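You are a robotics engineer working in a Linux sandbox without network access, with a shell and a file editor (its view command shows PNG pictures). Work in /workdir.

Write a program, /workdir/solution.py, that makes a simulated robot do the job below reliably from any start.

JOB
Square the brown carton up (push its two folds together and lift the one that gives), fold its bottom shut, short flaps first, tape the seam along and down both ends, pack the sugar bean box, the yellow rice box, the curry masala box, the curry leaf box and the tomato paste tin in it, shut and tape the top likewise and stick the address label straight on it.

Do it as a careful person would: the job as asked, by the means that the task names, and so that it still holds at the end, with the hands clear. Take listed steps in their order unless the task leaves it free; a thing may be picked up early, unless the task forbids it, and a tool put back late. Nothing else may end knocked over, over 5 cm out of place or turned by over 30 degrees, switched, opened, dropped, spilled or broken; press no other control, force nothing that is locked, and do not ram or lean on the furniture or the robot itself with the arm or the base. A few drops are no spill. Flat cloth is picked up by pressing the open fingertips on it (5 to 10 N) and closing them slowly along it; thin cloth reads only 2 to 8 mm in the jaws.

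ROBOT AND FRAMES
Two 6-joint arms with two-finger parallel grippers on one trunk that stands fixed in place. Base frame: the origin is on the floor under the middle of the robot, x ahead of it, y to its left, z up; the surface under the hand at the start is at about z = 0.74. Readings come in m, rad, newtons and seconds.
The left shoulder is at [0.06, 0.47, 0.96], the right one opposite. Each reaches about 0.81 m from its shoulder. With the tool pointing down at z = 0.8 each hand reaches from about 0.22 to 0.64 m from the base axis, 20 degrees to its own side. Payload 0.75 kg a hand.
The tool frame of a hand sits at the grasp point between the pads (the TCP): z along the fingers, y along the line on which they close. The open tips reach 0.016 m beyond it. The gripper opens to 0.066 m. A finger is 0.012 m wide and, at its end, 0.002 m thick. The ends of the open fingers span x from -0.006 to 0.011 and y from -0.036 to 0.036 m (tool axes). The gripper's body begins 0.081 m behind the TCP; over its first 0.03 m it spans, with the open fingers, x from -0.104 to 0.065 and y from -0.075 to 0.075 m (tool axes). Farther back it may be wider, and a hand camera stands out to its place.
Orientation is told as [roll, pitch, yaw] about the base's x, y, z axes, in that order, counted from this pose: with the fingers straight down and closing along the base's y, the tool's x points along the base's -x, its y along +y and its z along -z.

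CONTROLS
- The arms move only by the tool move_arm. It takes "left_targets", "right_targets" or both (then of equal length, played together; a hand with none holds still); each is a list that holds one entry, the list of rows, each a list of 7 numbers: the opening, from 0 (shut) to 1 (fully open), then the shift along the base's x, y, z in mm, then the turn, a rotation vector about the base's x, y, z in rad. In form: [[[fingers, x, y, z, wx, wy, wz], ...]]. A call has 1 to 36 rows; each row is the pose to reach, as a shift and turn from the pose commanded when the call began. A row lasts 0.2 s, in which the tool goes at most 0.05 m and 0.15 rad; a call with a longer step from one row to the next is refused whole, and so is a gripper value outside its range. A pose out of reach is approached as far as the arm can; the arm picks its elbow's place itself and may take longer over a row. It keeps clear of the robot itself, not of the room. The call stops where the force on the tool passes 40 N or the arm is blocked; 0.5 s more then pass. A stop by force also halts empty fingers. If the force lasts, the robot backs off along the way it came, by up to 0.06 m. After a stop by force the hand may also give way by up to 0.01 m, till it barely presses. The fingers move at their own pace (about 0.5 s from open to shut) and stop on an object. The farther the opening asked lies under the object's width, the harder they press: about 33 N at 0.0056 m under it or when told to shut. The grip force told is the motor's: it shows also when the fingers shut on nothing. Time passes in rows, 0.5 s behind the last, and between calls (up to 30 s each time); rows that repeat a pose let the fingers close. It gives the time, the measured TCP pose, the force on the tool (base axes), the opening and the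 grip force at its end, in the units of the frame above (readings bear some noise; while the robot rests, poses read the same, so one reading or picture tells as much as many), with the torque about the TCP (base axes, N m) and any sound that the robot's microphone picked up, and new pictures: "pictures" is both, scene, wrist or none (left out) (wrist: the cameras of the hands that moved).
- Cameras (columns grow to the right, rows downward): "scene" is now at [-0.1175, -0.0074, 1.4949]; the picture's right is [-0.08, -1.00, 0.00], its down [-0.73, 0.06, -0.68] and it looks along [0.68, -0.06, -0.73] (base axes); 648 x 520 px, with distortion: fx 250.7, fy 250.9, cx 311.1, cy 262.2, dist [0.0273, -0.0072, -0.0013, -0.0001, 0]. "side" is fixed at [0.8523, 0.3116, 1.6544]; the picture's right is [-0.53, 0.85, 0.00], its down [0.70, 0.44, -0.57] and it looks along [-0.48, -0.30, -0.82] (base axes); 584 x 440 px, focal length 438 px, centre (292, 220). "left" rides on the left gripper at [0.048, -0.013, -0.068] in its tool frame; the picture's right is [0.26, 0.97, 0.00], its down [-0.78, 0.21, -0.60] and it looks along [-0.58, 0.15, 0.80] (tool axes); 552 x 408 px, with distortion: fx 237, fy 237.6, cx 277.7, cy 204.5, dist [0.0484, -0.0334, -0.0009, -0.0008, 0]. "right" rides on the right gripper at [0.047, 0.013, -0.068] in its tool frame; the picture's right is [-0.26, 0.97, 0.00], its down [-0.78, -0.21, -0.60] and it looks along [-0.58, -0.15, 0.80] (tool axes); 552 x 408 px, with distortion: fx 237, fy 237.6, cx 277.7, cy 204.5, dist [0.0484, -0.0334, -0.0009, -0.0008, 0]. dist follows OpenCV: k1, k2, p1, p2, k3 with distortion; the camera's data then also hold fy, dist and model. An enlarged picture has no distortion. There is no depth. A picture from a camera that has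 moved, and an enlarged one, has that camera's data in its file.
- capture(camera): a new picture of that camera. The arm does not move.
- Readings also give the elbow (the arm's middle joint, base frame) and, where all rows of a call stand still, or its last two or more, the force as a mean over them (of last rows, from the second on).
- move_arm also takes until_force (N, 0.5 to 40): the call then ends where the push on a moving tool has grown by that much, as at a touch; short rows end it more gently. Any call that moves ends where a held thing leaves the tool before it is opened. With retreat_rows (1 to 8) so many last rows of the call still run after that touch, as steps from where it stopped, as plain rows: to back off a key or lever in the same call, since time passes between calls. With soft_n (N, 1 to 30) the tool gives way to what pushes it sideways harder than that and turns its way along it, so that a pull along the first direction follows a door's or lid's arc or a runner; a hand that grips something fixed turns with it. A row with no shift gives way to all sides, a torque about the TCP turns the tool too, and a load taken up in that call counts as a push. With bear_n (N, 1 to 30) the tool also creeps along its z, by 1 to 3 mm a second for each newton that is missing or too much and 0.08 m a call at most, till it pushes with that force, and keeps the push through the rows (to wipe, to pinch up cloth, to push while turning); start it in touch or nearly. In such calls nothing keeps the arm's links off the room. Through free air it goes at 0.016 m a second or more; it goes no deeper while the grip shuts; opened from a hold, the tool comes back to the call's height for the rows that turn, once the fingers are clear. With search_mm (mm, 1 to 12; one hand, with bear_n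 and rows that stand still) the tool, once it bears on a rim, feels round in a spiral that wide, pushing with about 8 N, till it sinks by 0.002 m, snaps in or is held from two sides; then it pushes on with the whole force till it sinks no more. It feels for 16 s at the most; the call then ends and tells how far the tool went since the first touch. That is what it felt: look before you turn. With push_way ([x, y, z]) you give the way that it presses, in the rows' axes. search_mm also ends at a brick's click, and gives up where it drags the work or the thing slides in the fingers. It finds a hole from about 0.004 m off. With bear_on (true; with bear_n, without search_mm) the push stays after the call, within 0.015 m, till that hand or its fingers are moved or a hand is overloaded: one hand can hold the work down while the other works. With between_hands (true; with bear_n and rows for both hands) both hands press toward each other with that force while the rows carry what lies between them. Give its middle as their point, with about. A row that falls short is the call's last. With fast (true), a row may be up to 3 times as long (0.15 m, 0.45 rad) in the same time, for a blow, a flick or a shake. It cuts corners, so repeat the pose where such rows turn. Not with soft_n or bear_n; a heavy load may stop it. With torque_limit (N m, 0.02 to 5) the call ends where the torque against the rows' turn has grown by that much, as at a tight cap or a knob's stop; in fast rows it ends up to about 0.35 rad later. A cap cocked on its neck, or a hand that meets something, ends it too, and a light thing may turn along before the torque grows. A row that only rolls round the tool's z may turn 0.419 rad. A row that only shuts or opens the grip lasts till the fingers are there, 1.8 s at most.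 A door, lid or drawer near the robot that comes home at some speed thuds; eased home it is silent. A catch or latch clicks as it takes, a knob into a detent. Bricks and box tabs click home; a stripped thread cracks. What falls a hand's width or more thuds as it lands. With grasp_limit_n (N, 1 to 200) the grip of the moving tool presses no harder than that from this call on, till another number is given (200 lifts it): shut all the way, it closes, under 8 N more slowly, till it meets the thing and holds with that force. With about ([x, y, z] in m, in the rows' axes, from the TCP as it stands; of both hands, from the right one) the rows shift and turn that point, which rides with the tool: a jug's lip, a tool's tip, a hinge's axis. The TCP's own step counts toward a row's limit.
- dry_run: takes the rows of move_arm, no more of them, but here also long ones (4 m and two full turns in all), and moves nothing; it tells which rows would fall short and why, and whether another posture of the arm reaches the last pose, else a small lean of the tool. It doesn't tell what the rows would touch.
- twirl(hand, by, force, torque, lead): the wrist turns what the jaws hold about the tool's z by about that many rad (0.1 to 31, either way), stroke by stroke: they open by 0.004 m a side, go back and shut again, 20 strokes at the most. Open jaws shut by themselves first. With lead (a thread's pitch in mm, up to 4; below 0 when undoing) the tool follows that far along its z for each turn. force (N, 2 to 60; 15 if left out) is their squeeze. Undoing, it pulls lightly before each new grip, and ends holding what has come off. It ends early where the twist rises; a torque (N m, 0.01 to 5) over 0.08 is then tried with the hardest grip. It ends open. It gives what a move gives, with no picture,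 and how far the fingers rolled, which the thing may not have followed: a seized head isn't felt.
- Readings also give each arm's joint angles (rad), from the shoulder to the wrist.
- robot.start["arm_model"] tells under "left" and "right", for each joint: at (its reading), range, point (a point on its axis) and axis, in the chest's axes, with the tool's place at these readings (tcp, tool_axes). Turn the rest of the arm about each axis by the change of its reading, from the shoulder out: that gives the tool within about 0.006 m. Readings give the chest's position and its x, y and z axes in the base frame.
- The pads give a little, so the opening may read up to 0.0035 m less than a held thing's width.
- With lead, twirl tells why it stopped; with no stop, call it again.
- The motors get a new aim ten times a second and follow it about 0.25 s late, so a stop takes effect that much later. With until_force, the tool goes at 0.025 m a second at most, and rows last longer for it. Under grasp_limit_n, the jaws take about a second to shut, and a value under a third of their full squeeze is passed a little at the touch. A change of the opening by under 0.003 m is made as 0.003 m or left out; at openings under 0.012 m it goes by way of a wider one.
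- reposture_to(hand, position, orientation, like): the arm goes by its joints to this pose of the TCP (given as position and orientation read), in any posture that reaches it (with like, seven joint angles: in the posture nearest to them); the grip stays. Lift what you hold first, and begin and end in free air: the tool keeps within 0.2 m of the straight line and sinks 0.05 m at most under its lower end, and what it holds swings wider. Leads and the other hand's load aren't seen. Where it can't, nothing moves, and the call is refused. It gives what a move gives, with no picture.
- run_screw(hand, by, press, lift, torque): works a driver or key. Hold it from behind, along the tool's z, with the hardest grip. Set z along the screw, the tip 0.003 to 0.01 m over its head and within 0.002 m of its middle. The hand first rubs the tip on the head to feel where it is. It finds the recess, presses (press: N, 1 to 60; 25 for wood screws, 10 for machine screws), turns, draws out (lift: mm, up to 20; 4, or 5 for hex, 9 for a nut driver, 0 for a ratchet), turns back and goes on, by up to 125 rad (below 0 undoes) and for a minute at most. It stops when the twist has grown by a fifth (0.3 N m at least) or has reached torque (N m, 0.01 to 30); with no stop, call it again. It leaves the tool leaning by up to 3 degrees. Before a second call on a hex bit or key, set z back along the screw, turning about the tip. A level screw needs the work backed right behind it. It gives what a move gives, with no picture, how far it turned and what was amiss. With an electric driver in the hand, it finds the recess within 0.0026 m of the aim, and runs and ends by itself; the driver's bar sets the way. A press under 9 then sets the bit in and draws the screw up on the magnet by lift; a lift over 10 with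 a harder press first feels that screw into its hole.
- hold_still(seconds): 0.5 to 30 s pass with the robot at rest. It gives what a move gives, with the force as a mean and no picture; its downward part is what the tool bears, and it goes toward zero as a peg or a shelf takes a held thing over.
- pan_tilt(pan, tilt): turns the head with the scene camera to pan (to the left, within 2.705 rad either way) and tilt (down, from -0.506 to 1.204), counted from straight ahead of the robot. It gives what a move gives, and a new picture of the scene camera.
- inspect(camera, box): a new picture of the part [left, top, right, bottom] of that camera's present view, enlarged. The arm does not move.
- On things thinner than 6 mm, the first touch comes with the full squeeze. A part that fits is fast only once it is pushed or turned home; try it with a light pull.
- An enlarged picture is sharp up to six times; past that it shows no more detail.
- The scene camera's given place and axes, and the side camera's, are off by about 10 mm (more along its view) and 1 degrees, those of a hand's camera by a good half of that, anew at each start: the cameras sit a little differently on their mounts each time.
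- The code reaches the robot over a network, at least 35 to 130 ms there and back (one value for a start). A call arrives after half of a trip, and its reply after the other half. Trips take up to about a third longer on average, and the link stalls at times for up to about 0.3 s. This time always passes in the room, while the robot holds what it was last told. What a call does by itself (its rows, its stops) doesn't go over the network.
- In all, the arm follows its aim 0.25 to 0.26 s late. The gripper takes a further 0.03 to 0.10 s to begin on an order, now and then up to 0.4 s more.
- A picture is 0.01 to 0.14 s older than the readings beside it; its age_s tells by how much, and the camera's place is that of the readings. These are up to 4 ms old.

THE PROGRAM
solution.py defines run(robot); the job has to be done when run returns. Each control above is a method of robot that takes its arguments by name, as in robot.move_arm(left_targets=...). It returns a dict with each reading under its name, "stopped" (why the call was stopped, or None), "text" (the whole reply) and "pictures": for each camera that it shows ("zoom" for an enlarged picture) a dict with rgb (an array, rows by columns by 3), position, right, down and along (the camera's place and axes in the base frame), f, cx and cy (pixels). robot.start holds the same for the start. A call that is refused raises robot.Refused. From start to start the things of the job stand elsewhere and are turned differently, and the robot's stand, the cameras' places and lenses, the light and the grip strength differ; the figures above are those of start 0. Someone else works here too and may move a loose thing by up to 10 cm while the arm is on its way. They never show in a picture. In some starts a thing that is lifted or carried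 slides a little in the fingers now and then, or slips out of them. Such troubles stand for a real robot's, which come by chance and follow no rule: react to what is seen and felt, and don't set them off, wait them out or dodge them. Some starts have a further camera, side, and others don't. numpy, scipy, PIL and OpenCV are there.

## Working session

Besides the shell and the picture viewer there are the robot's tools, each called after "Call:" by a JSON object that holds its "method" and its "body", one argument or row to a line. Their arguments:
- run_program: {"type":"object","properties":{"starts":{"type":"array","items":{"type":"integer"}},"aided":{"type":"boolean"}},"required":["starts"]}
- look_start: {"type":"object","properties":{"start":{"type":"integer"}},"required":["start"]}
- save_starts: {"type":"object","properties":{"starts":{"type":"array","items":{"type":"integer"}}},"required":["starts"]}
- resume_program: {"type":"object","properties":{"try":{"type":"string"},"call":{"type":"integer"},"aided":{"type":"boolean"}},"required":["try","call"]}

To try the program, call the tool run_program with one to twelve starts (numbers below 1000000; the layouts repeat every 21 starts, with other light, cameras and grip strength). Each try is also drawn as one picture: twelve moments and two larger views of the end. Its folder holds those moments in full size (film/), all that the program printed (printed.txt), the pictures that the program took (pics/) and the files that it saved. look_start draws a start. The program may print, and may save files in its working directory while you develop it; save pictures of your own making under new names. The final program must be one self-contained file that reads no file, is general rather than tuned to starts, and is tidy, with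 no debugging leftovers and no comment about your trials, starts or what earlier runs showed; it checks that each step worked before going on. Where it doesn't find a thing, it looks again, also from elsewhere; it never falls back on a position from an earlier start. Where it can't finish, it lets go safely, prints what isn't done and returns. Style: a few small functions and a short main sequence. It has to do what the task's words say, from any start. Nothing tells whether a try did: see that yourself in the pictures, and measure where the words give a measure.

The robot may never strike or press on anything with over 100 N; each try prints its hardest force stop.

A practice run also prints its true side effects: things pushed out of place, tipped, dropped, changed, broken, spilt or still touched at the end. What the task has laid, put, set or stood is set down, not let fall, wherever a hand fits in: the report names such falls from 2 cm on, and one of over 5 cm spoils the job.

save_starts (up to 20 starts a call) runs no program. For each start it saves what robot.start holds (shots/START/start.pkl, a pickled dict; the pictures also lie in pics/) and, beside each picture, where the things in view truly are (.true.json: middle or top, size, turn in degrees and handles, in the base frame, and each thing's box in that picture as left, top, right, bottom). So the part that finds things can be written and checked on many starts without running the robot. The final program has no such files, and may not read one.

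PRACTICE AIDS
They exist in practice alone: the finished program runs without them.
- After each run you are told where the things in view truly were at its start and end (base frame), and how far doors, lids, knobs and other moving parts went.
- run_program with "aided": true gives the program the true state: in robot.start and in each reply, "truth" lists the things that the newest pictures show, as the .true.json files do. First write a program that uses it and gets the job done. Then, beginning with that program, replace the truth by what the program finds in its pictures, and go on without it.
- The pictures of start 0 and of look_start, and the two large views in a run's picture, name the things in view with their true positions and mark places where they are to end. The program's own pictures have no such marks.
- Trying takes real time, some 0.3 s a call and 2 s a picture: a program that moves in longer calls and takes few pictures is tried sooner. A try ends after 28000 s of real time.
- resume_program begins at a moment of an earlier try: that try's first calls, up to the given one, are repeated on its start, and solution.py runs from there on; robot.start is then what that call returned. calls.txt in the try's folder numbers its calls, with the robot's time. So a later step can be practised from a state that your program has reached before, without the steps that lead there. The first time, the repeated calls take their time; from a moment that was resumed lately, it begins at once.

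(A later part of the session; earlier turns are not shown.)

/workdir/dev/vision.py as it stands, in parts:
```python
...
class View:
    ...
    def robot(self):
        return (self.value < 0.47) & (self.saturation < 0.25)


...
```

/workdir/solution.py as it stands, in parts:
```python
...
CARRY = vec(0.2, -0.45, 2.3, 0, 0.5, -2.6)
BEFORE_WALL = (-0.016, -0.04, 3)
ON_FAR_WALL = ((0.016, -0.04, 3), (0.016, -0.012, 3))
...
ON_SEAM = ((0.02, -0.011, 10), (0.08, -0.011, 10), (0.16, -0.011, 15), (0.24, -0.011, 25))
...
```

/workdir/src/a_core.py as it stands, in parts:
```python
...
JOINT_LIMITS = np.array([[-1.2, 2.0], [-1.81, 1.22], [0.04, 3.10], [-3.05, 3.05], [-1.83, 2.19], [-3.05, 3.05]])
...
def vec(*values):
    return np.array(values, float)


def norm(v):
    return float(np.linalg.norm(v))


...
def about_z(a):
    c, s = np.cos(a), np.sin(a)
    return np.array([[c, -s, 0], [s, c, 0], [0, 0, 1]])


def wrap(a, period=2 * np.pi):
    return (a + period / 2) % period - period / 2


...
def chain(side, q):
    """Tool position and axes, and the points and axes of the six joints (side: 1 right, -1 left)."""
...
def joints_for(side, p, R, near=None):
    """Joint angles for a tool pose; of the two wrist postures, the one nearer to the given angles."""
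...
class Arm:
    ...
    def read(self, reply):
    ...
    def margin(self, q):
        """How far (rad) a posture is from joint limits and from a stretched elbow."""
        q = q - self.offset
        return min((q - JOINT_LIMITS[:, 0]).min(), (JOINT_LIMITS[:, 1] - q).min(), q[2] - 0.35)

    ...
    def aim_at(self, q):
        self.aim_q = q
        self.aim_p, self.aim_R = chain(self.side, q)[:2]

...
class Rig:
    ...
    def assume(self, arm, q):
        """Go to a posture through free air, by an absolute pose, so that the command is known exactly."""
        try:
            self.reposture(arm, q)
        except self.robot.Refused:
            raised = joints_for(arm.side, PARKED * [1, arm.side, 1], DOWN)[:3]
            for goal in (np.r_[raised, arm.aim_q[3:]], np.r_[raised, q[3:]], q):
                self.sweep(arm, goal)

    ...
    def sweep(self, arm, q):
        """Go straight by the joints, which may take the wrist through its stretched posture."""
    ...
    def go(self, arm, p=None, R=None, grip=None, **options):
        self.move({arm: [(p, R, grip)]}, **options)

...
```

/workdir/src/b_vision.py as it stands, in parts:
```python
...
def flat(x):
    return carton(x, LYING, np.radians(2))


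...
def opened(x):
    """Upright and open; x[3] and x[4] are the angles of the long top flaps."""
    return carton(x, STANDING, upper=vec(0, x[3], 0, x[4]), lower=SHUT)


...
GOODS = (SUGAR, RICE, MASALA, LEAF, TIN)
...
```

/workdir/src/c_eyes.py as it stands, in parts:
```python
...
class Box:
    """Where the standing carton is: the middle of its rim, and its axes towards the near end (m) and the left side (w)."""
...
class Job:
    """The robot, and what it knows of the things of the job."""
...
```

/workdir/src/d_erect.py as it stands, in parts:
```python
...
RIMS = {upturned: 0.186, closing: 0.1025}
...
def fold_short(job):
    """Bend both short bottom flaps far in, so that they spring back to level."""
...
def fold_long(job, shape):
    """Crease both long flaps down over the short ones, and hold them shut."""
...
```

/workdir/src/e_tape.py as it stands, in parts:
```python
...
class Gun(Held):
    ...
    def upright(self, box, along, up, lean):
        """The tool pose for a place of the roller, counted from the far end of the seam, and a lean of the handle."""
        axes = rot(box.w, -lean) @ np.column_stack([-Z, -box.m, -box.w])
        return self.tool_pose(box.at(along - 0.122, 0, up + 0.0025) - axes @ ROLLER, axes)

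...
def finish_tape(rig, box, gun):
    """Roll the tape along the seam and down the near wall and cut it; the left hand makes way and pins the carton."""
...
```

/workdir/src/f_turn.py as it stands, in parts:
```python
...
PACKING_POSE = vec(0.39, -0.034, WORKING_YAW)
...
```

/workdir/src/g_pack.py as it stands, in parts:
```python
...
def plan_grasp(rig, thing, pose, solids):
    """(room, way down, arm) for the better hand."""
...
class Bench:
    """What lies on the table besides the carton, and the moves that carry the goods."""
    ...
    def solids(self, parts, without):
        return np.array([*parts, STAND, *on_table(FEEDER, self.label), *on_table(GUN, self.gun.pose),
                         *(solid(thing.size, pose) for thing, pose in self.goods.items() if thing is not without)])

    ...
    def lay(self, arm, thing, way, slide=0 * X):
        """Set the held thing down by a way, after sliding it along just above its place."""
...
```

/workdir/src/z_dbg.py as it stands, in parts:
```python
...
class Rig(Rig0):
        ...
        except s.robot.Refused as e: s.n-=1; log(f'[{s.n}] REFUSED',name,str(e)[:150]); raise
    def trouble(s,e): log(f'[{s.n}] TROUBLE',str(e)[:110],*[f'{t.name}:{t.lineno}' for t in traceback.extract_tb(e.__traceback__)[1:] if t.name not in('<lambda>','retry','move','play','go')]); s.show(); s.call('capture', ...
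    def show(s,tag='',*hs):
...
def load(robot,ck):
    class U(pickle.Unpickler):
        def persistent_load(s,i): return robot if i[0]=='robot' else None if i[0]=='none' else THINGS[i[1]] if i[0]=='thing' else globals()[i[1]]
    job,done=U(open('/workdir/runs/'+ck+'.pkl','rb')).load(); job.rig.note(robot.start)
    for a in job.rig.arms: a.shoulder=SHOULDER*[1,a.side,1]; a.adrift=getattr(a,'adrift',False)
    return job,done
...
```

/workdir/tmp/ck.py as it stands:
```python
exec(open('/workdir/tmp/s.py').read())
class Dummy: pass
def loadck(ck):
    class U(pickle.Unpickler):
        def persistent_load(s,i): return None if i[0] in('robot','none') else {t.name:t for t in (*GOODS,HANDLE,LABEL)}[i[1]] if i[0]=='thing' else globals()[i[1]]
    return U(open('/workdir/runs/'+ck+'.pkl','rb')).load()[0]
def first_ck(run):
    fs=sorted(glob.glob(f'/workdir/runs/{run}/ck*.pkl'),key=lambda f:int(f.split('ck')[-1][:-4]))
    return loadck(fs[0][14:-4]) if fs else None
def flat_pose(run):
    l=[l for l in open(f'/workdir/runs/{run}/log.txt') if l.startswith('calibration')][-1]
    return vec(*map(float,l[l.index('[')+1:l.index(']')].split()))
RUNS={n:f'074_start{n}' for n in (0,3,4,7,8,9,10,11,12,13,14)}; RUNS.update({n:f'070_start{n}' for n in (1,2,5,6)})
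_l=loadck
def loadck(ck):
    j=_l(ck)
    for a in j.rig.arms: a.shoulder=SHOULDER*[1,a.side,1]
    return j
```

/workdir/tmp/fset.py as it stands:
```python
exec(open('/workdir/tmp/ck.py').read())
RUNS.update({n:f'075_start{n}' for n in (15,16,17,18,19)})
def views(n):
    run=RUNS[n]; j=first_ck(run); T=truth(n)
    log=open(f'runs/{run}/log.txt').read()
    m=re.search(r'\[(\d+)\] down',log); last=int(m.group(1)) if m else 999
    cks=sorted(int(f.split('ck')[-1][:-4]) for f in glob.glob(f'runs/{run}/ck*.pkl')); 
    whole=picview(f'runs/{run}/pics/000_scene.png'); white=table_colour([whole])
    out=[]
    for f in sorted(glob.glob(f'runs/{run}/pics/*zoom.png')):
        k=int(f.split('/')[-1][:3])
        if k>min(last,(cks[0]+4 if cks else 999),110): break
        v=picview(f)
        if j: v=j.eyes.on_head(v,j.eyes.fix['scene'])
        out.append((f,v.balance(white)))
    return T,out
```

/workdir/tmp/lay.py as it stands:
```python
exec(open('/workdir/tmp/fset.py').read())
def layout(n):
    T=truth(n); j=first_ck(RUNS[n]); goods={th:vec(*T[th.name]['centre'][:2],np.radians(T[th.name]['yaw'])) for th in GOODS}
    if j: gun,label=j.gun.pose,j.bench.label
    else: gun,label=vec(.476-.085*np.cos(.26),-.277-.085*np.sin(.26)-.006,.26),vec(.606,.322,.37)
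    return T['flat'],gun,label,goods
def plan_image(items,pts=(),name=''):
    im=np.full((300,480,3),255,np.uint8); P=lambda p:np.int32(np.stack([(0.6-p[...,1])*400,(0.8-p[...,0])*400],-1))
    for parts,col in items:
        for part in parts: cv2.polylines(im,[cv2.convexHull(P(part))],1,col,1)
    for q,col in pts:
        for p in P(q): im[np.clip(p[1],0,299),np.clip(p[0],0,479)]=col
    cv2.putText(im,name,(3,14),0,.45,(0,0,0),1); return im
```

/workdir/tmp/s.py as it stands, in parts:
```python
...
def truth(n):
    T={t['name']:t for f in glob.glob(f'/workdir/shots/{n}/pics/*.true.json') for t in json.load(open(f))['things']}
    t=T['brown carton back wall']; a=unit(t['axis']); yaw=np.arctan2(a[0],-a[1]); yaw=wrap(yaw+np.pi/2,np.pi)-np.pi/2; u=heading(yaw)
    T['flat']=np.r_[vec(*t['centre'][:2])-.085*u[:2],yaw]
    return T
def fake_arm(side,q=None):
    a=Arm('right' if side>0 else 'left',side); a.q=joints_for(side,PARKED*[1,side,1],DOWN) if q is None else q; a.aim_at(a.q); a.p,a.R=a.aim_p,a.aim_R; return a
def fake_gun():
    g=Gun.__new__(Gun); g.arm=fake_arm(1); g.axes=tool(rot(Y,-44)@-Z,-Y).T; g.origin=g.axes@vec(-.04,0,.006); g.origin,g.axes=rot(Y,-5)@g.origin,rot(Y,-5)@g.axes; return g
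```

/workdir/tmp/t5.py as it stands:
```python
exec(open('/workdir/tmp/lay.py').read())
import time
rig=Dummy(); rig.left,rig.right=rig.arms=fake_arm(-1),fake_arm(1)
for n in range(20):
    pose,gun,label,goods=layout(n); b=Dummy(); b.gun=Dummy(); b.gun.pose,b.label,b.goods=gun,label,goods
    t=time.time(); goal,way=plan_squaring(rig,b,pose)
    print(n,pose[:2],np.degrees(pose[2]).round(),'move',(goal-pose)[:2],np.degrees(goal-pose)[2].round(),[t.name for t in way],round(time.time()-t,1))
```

View /workdir/tmp/m.png

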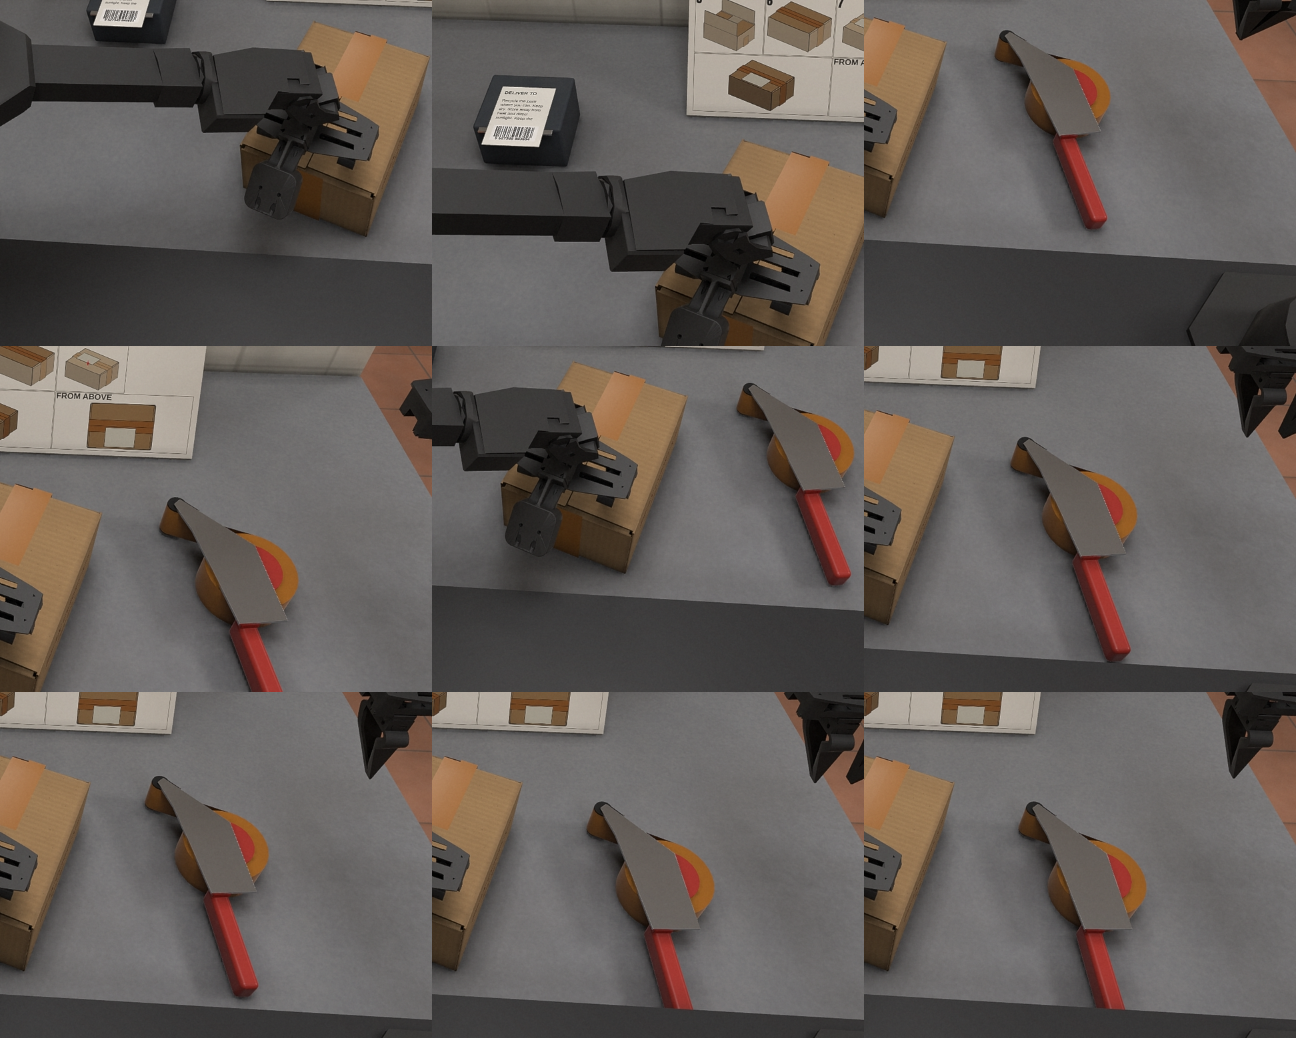

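```bash
cd /workdir; echo == 37; sed -n '/^checkpoint/,$p' runs/080_start37/log.txt | grep -vE "^\[[0-9]+\]  [lr] p" | cut -c1-180 | head -24; echo == 35; grep -nE "masala|room" runs/080_start35/log.txt | cut -c1-170 | head -8;  echo == 39; sed -n '/^checkpoint 5/,/squaring the/p' runs/080_start39/log.txt | grep -vE "^\[[0-9]+\]  [lr] p|^-?0\.0" | cut -c1-180 | head -26; python3 - <<'E'
import cv2,glob,numpy as np
ims=[]
for r in ('37','39'):
    p=sorted(glob.glob(f'/workdir/runs/080_start{r}/pics/*_scene.png'))
    ims+= [cv2.resize(cv2.imread(f)[130:430,60:560],(700,420)) for f in (p[0],p[1])]
cv2.imwrite('/workdir/tmp/m.png',np.vstack([np.hstack(ims[:2]),np.hstack(ims[2:])]))
E
```

```text
== 37
checkpoint 57 finding the carton 66 cpu 5
room [ 0.4281 -0.0084 -1.5808] [-0.04    0.     -0.0873] ['tomato paste tin', 'sugar bean box']
sugar bean box [0.3765 0.2839 1.8925] left 0.01
  seen [0.3756 0.2848 1.8882] 1.0
[93] sugar bean box [[0.374, 0.28, 0.761], -72.0, 0]
[97] down l p[0.375 0.283 0.776] dp[-1  0  0] dR[-0.1  0.2  0.1] f[-3  2  2] w0.0659 q[ 0.5  0.4  2.1  0.3  0.5 -1. ]
[104] set l p[0.4   0.358 0.776] dp[ 0 -1  0] dR[ 0.1  0.2 -0.3] f[-3  1  2] w0.0554 q[ 0.2  0.4  2.1  0.3  0.5 -1.3]
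tomato paste tin [ 0.235  -0.1221  0.    ] left 0.01
  seen [ 0.2375 -0.1195  0.    ] 0.91
[132] tomato paste tin [[0.231, -0.126, 0.759], 149.0, 0]
[136] down l p[ 0.235 -0.115  0.769] dp[-1  3 -5] dR[0.7 0.2 0.1] f[-4 10  2] w0.0653 q[ 1.2  1.1  0.8  0.3  1.2 -1.6]
[143] set l p[0.463 0.444 0.773] dp[1 0 0] dR[ 0.2 -0.3 -0.2] f[2 0 0] w0.0541 q[-0.   0.6  1.7  0.3  1.1 -2.8]
still flat 0.0002 0.97
[155] down l p[0.41  0.141 0.767] dp[ 1 -1  1] dR[-0.4 -0.3 -0.2] f[1 0 9] w0.0 q[0.7 0.6 1.7 0.4 0.7 1.9]
[155] down r p[ 0.407 -0.157  0.767] dp[1 1 1] dR[ 0.1 -0.2  0.2] f[ 2  0 12] w0.0 q[0.6 0.6 1.8 0.4 0.6 1.9]
[156] slid l p[0.386 0.141 0.77 ] dp[ 3 -2  8] dR[-0.8 -0.9  0.2] f[ 6 -4 -2] w0.0 q[0.7 0.6 1.8 0.4 0.6 1.9]
[156] slid r p[ 0.357 -0.156  0.765] dp[4 0 3] dR[ 0.4 -0.5 -0.4] f[6 2 0] w0.0 q[0.7 0.5 1.9 0.4 0.5 2.1]
slid [ 0.0236 -0.0039 -0.0769]
[160]  kw=178 lbf=0 lw=2 rbf=0 rtf=0 rw=2 ([0.423, 0.066, 0.742], -100.0, 0)
[160] TROUBLE the flat carton did not get to its place attempt:1146 make_room:1078
[161]  kw=178 lbf=0 lw=2 rbf=0 rtf=0 rw=2 ([0.423, 0.066, 0.742], -100.0, 0)
[216] TROUBLE the sugar bean box was not found attempt:1146 make_room:1066 look:1719 seek:1726 seek:871
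[217]  kbf=0 kw=178 lbf=0 rbf=0 rtf=0 rw=2 ([0.423, 0.066, 0.742], -100.0, 0)
[279] TROUBLE the tomato paste tin was not found attempt:1146 make_room:1066 look:1719 seek:1726 seek:871
== 35
4:room [ 0.4249  0.0209 -1.599 ] [0. 0. 0.] []
140:curry masala box [0.631  0.1166 0.6414] left 0.01
142:[306] curry masala box [[0.631, 0.117, 0.755], -144.0, 0]
144:[310] TROUBLE the curry masala box was not gripped put_in:1800 pick:1760
150:curry masala box [0.6464 0.0983 0.6359] left -1
151:[319] TROUBLE there is no room to grip the curry masala box put_in:1800 pick:1739
157:curry masala box [0.6469 0.0978 0.6393] left -1
158:[325] TROUBLE there is no room to grip the curry masala box put_in:1800 pick:1739
== 39
checkpoint 57 finding the carton 68 cpu 5
room [ 0.4562 -0.0172 -1.3862] [-0.02    0.06   -0.1745] ['curry masala box', 'sugar bean box']
sugar bean box [0.2696 0.264  2.865 ] left 0.01
  seen [0.272  0.2639 2.8563] 0.99
[78] sugar bean box [[0.268, 0.264, 0.761], -16.0, 0]
[82] down l p[0.271 0.267 0.772] dp[-3  4 -4] dR[ 0.6  0.8 -0. ] f[-3  3  3] w0.066 q[ 0.8  0.2  2.4 -0.3  0.3  0.8]
[89] set l p[0.562 0.419 0.771] dp[-3  0 -4] dR[ 0.1  0.8 -0.3] f[-4  1  3] w0.0551 q[ 0.1  0.7  1.5  0.   0.7 -0.2]
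curry masala box [0.436  0.2788 2.9003] left 0.01
  seen [0.4366 0.2784 2.8781] 0.7
[97] curry masala box [[0.433, 0.28, 0.755], -14.0, 0]
[101] down l p[0.436 0.281 0.766] dp[-3  3 -4] dR[0.3 0.6 0.1] f[-4  2  2] w0.0653 q[ 0.5  0.5  1.9 -0.1  0.5  0.3]
[107] set l p[0.504 0.359 0.771] dp[1 0 1] dR[-0.1 -0.3  0.2] f[ 1  1 12] w0.0492 q[ 0.2  0.6  1.8  0.   0.6 -0. ]
still flat 0.0002 0.98
[119] down l p[0.41  0.123 0.766] dp[ 1 -3  0] dR[-0.3 -0.3  0.2] f[ 4 -5  8] w0.0 q[0.7 0.6 1.7 0.3 0.6 2.2]
[119] down r p[ 0.464 -0.167  0.768] dp[-1  1  2] dR[0.3 0.2 0.3] f[ 3  2 15] w0.0 q[0.5 0.7 1.5 0.4 0.8 1.7]
[120] slid l p[0.417 0.19  0.769] dp[ 2 -2  8] dR[-0.5 -0.5 -0. ] f[ 6 -5 -2] w0.0 q[0.6 0.6 1.8 0.4 0.6 1.8]
[120] slid r p[ 0.419 -0.11   0.767] dp[ 1 -2  4] dR[ 0.1 -0.3 -0.1] f[7 3 0] w0.0 q[0.7 0.7 1.6 0.3 0.7 2. ]
slid [ 0.0051 -0.009  -0.0148]
[124]  fbf=-0 lbf=0 ltf=0 lw=2 rbf=0 ([0.44, 0.12, 0.742], -90.0, 0)
still flat 0.0001 1.0
[131] down l p[0.424 0.261 0.756] dp[ 2 -3  2] dR[-0.4 -0.2  0. ] f[ 2  1 15] w0.0 q[0.4 0.6 1.9 0.5 0.6 1.6]
[131] down r p[ 0.421 -0.195  0.756] dp[1 1 2] dR[ 0.2 -0.   0.1] f[ 0 -2 17] w0.0 q[0.5 0.6 1.8 0.4 0.6 1.8]
[142] 28: 0.0094 l p[0.428 0.266 0.756] dp[ 5 10  2] dR[ 0.6 -0.7  0.4] f[ 1 10  1] w0.0 q[0.4 0.6 1.9 0.6 0.6 1.5]
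[142] 28: 0.0094 r p[ 0.438 -0.153  0.829] dp[ 10 -12   1] dR[-0.8 -0.3 -1.1] f[  0 -12  -1] w0.0 q[0.6 0.6 1.6 0.3 0.9 2. ]
[142]  fbf=0 kbf=0 kw=153 lbf=0 ltf=0 lw=27 rbf=0 ([0.445, 0.135, 0.746], -88.0, 2)
[143] 87 l p[0.427 0.222 0.786] dp[4 7 4] dR[ 0.3 -0.5  0.6] f[ 5  5 -4] w0.0 q[0.4 0.5 1.9 0.9 0.7 1.2]
```

View /workdir/tmp/m.png

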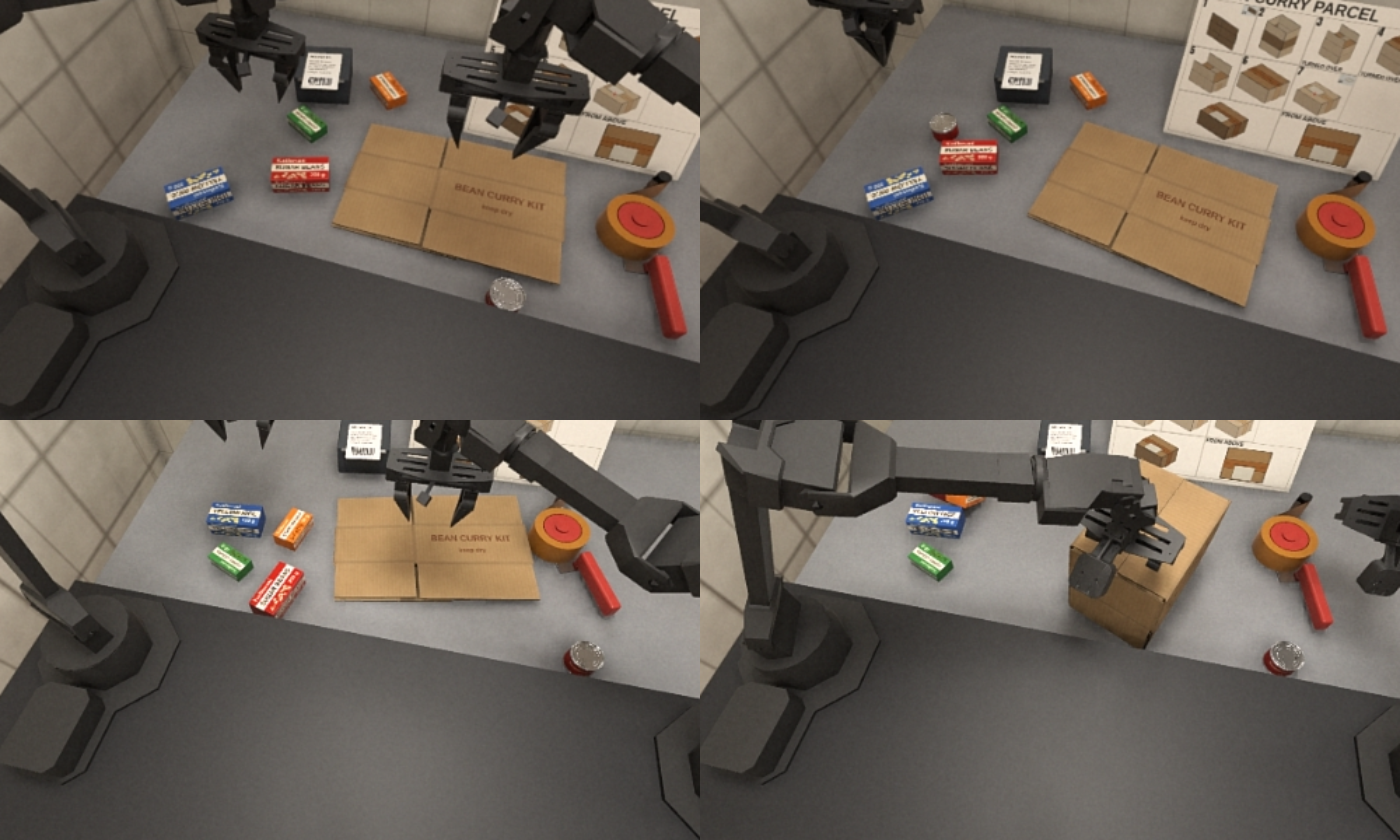

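```bash
cd /workdir; sed -n 140,145p runs/080_start35/log.txt | cut -c1-170; cat > tmp/far.py <<'E'
exec(open('/workdir/tmp/s.py').read())
class R0: pass
rig=R0(); rig.left,rig.right=rig.arms=(fake_arm(-1),fake_arm(1))
def scene(n):
    T=truth(n); b=Bench(rig,None,R0())
    P=lambda t: vec(*t['centre'][:2],np.radians(t['yaw']))
    b.goods={g:P(T[g.name]) for g in GOODS}
    l=P(T['address label']); l[2]=wrap(l[2],np.pi); b.label=l
    t=T['tape gun']; yaw=np.radians(t['yaw']); b.gun.pose=vec(*(vec(*t['centre'])-about_z(yaw)@vec(.1,.005,0))[:2],yaw)
    return b,T
if __name__=='__main__':
  for n in range(20):
    b,T=scene(n)
    for g,pose in b.goods.items():
        d=min((pose[:2]-a.shoulder[:2] for a in rig.arms),key=norm); D=norm(d)
        if D>.58:
            phi=np.degrees(abs(wrap(pose[2]-np.arctan2(d[1],d[0]),np.pi))); out=[]
            for parts in (flat(T['flat']),opened(np.r_[PACKING_POSE,-.6,-.6])):
                room,way,arm=plan_grasp(rig,g,pose,b.solids(parts,g))
                out.append((round(room,3),None if way is None else (int(np.degrees(np.arcsin(way[2][1][2,1]))),int(np.degrees(np.arcsin(way[2][1][2,0]))))))
            print(n,g.name,pose[:2],f'D={D:.3f} phi={phi:.0f}',out,'label',b.label)
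E
python3 tmp/far.py
```

```text
curry masala box [0.631  0.1166 0.6414] left 0.01
  seen [0.6318 0.1129 0.5878] 1.06
[306] curry masala box [[0.631, 0.117, 0.755], -144.0, 0]
[308] down l p[0.631 0.119 0.776] dp[1 0 2] dR[-0.2 -0.3 -0.1] f[-11   6   0] w0.0652 q[0.5 1.1 0.8 0.  0.8 1.2]
[310] TROUBLE the curry masala box was not gripped put_in:1800 pick:1760
[310]  l p[0.622 0.128 0.978] dp[3 2 3] dR[-0.3 -0.5  0.3] f[-9  5 -2] w0.0655 q[0.5 0.9 0.4 0.  1.3 1.2]Traceback (most recent call last):
  File "/workdir/tmp/far.py", line 13, in <module>
    b,T=scene(n)
        ~~~~~^^^
  File "/workdir/tmp/far.py", line 9, in scene
    t=T['tape gun']; yaw=np.radians(t['yaw']); b.gun.pose=vec(*(vec(*t['centre'])-about_z(yaw)@vec(.1,.005,0))[:2],yaw)
      ~^^^^^^^^^^^^
KeyError: 'tape gun'
```

```bash
cd /workdir; grep -n "gun" tmp/t5.py | cut -c1-220 | head -3; python3 - <<'E'
import json,glob
print([(t['name'],t.get('centre'),t.get('yaw'),t.get('handles')) for f in glob.glob('/workdir/shots/0/pics/*scene*.true.json') for t in json.load(open(f))['things'] if 'carton' not in t['name']])
E
```

```text
5:    pose,gun,label,goods=layout(n); b=Dummy(); b.gun=Dummy(); b.gun.pose,b.label,b.goods=gun,label,goods
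[('sugar bean box', [0.329, 0.158, 0.761], 20.0, None), ('yellow rice box', [0.282, 0.334, 0.761], -127.0, None), ('curry masala box', [0.521, 0.071, 0.755], 15.0, None), ('curry leaf box', [0.45, 0.199, 0.754], -3.0, None), ('tomato paste tin', [0.252, -0.398, 0.759], -117.0, None), ('address label', [0.581, 0.265, 0.815], -123.0, None)]
```

```bash
cd /workdir; cat tmp/t5.py | cut -c1-260; cat tmp/lay.py | cut -c1-220 | head -14
```

```text
exec(open('/workdir/tmp/lay.py').read())
import time
rig=Dummy(); rig.left,rig.right=rig.arms=fake_arm(-1),fake_arm(1)
for n in range(20):
    pose,gun,label,goods=layout(n); b=Dummy(); b.gun=Dummy(); b.gun.pose,b.label,b.goods=gun,label,goods
    t=time.time(); goal,way=plan_squaring(rig,b,pose)
    print(n,pose[:2],np.degrees(pose[2]).round(),'move',(goal-pose)[:2],np.degrees(goal-pose)[2].round(),[t.name for t in way],round(time.time()-t,1))
exec(open('/workdir/tmp/fset.py').read())
def layout(n):
    T=truth(n); j=first_ck(RUNS[n]); goods={th:vec(*T[th.name]['centre'][:2],np.radians(T[th.name]['yaw'])) for th in GOODS}
    if j: gun,label=j.gun.pose,j.bench.label
    else: gun,label=vec(.476-.085*np.cos(.26),-.277-.085*np.sin(.26)-.006,.26),vec(.606,.322,.37)
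    return T['flat'],gun,label,goods
def plan_image(items,pts=(),name=''):
    im=np.full((300,480,3),255,np.uint8); P=lambda p:np.int32(np.stack([(0.6-p[...,1])*400,(0.8-p[...,0])*400],-1))
    for parts,col in items:
        for part in parts: cv2.polylines(im,[cv2.convexHull(P(part))],1,col,1)
    for q,col in pts:
        for p in P(q): im[np.clip(p[1],0,299),np.clip(p[0],0,479)]=col
    cv2.putText(im,name,(3,14),0,.45,(0,0,0),1); return im
```

```bash
cd /workdir; python3 - <<'E'
import re
s=open('tmp/fset.py').read(); print(s[:600])
s=open('tmp/far.py').read()
s=s.replace("tmp/s.py","tmp/lay.py")
i=s.index("    T=truth(n); b="); j=s.index("    return b,T")
s=s[:i]+"    T=truth(n); b=Bench(rig,None,R0()); _,b.gun.pose,b.label,b.goods=layout(n)\n"+s[j:]
open('tmp/far.py','w').write(s)
E
python3 tmp/far.py
```

```text
exec(open('/workdir/tmp/ck.py').read())
RUNS.update({n:f'075_start{n}' for n in (15,16,17,18,19)})
def views(n):
    run=RUNS[n]; j=first_ck(run); T=truth(n)
    log=open(f'runs/{run}/log.txt').read()
    m=re.search(r'\[(\d+)\] down',log); last=int(m.group(1)) if m else 999
    cks=sorted(int(f.split('ck')[-1][:-4]) for f in glob.glob(f'runs/{run}/ck*.pkl')); 
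    whole=picview(f'runs/{run}/pics/000_scene.png'); white=table_colour([whole])
    out=[]
    for f in sorted(glob.glob(f'runs/{run}/pics/*zoom.png')):
        k=int(f.split('/')[-1][:3])
        if k>min(last,(cks[0]+4 if cks else 99
0 curry masala box [0.521 0.071] D=0.610 phi=56 [(0.01, (-6, -9)), (np.float64(-0.002), (-6, -9))] label [ 0.586  0.27  -0.545]
1 curry leaf box [0.601 0.196] D=0.606 phi=47 [(np.float64(0.006), (0, -10)), (0.01, (0, -10))] label [ 0.643  0.345 -0.008]
4 curry masala box [0.588 0.07 ] D=0.662 phi=73 [(0.01, (18, -9)), (np.float64(-0.002), (18, -9))] label [0.561 0.314 0.245]
7 curry masala box [0.582 0.083] D=0.650 phi=44 [(0.01, (6, -25)), (0.01, (0, -26))] label [ 0.587  0.343 -0.062]
10 curry masala box [0.549 0.122] D=0.600 phi=55 [(0.01, (0, -10)), (0.01, (0, -26))] label [0.548 0.315 0.133]
11 curry leaf box [0.564 0.127] D=0.610 phi=73 [(0.01, (6, -9)), (0.01, (-6, -1))] label [ 0.591  0.295 -0.006]
12 curry masala box [0.584 0.138] D=0.620 phi=42 [(0.01, (6, -9)), (0.01, (6, -9))] label [0.649 0.27  0.2  ]
13 curry masala box [0.58  0.117] D=0.628 phi=25 [(0.01, (6, -9)), (0.01, (0, -18))] label [0.694 0.2   0.403]
13 curry leaf box [ 0.6   -0.086] D=0.663 phi=44 [(0.01, (-6, -25)), (np.float64(0.008), (-6, -25))] label [0.694 0.2   0.403]
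14 curry masala box [0.631 0.117] D=0.671 phi=68 [(0.01, (-18, -24)), (np.float64(0.009), (-18, -24))] label [0.565 0.41  0.287]
16 curry masala box [0.662 0.176] D=0.670 phi=69 [(0.01, (-18, -24)), (0.01, (-18, -24))] label [0.62  0.321 0.226]
19 curry masala box [0.663 0.2  ] D=0.661 phi=71 [(0.01, (18, -9)), (0.01, (18, -9))] label [ 0.643  0.353 -0.021]
```

```bash
cd /workdir; cat > tmp/fake.py <<'E'
exec(open('/workdir/tmp/ck.py').read())
import traceback
class FakeRig(Rig):
    def __init__(s):
        s.left,s.right=s.arms=fake_arm(-1),fake_arm(1); s.sounds='rip'; s.worst={}; s.robot=Dummy(); s.robot.Refused=KeyError
        for a in s.arms: a.width=.066; a.adrift=False; a.learn=lambda m:None; a.holds=lambda t:True; a.lag=lambda w:0.012 if w is not None else 0; a.sent=(a.p,a.R)
    def rec(s,a,q):
        fn=[f.name for f in traceback.extract_stack() if f.name not in('rec','play','move','go','shift','sweep','<module>','reach','glide','assume','reposture','<lambda>','retry','to','roll','pinch','trial','park')]
        k=(fn[0] if fn else '')+'/'+a.name[0]; p,R=chain(a.side,q)[:2]
        D=norm(p-.1998*R[:,2]-a.shoulder); m=a.margin(q)
        if m<s.worst.get(k,(9,))[0]: s.worst[k]=(round(float(m),2),int(np.argmin(np.r_[np.minimum(q-JOINT_LIMITS[:,0],JOINT_LIMITS[:,1]-q),q[2]-.35])))
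        a.q=q; a.aim_at(q); a.p,a.R=a.aim_p,a.aim_R
    def call(s,*a,**k): pass
    def reposture(s,a,q): s.rec(a,q)
    def play(s,rows,**k):
        for a,rs in rows.items():
            for q,g,w in rs: s.rec(a,q); a.grip=g
    def settle(s,*a,**k): pass
def fake_job(pose):
    j=Job.__new__(Job); j.rig=FakeRig(); j.carton=pose; j.see=lambda shape,*a,**k: vec(90,50); return j
E
cat > tmp/spot.py <<'E'
exec(open('/workdir/tmp/fake.py').read())
def trial(x,y,yaw):
    j=fake_job(vec(x,y,np.radians(yaw))); r=j.rig
    g=fake_gun(); g.rig=r; g.arm=r.right; g.measure=lambda:1; g.lag=lambda w:(np.zeros(3) if w.ndim==2 else 0.004 if w[2]>-.9 and abs(w[2])<.5 else -0.001 if w[2]>.9 else .016)
    box=Box(j.carton,RIMS[upturned])
    def taping():
        r.right.aim_at(CARRY); r.right.q=CARRY
        p,R=g.upright(box,-.04,-.04,3); r.sweep(g.arm,joints_for(1,vec(p[0]-.05,p[1]-.17,max(p[2]+.04,1.08)),R))
        for pt in [BEFORE_WALL,*ON_FAR_WALL,(0.013,.017,8),*ON_SEAM]: r.go(g.arm,*g.upright(box,*pt))
        r.sounds=''; g.lag=lambda w: np.zeros(3) if w.ndim==2 else .016; finish_tape(r,box,g)
    for f in (lambda:fold_short(j),lambda:fold_long(j,upturned),taping):
        try: f()
        except Failed as e: print('   ',e)
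    print(x,y,yaw,{k:v for k,v in r.worst.items() if v[0]<.3})
for a in ((.362,-.045,160),(.375,-.045,160),(.39,-.045,160),(.39,-.06,160),(.39,-.075,160),(.39,-.06,152),(.39,-.06,168),(.40,-.07,155)): trial(*a)
E
python3 tmp/spot.py
```

```text
0.362 -0.045 160 {'taping/r': (0.13, 0)}
0.375 -0.045 160 {'taping/r': (0.15, 0)}
0.39 -0.045 160 {'fold_short/r': (0.13, 6), 'taping/r': (0.19, 0)}
0.39 -0.06 160 {'taping/r': (0.18, 0), 'taping/l': (0.26, 6)}
0.39 -0.075 160 {'fold_long/l': (0.22, 6), 'taping/r': (0.17, 0), 'taping/l': (0.02, 6)}
0.39 -0.06 152 {'fold_long/l': (0.13, 6), 'taping/r': (0.22, 0), 'taping/l': (-0.15, 6)}
0.39 -0.06 168 {'fold_short/r': (0.13, 6), 'fold_long/l': (0.19, 6), 'taping/r': (0.14, 0)}
0.4 -0.07 155 {'fold_long/l': (0.08, 6), 'taping/r': (0.22, 0), 'taping/l': (-0.15, 6)}
```

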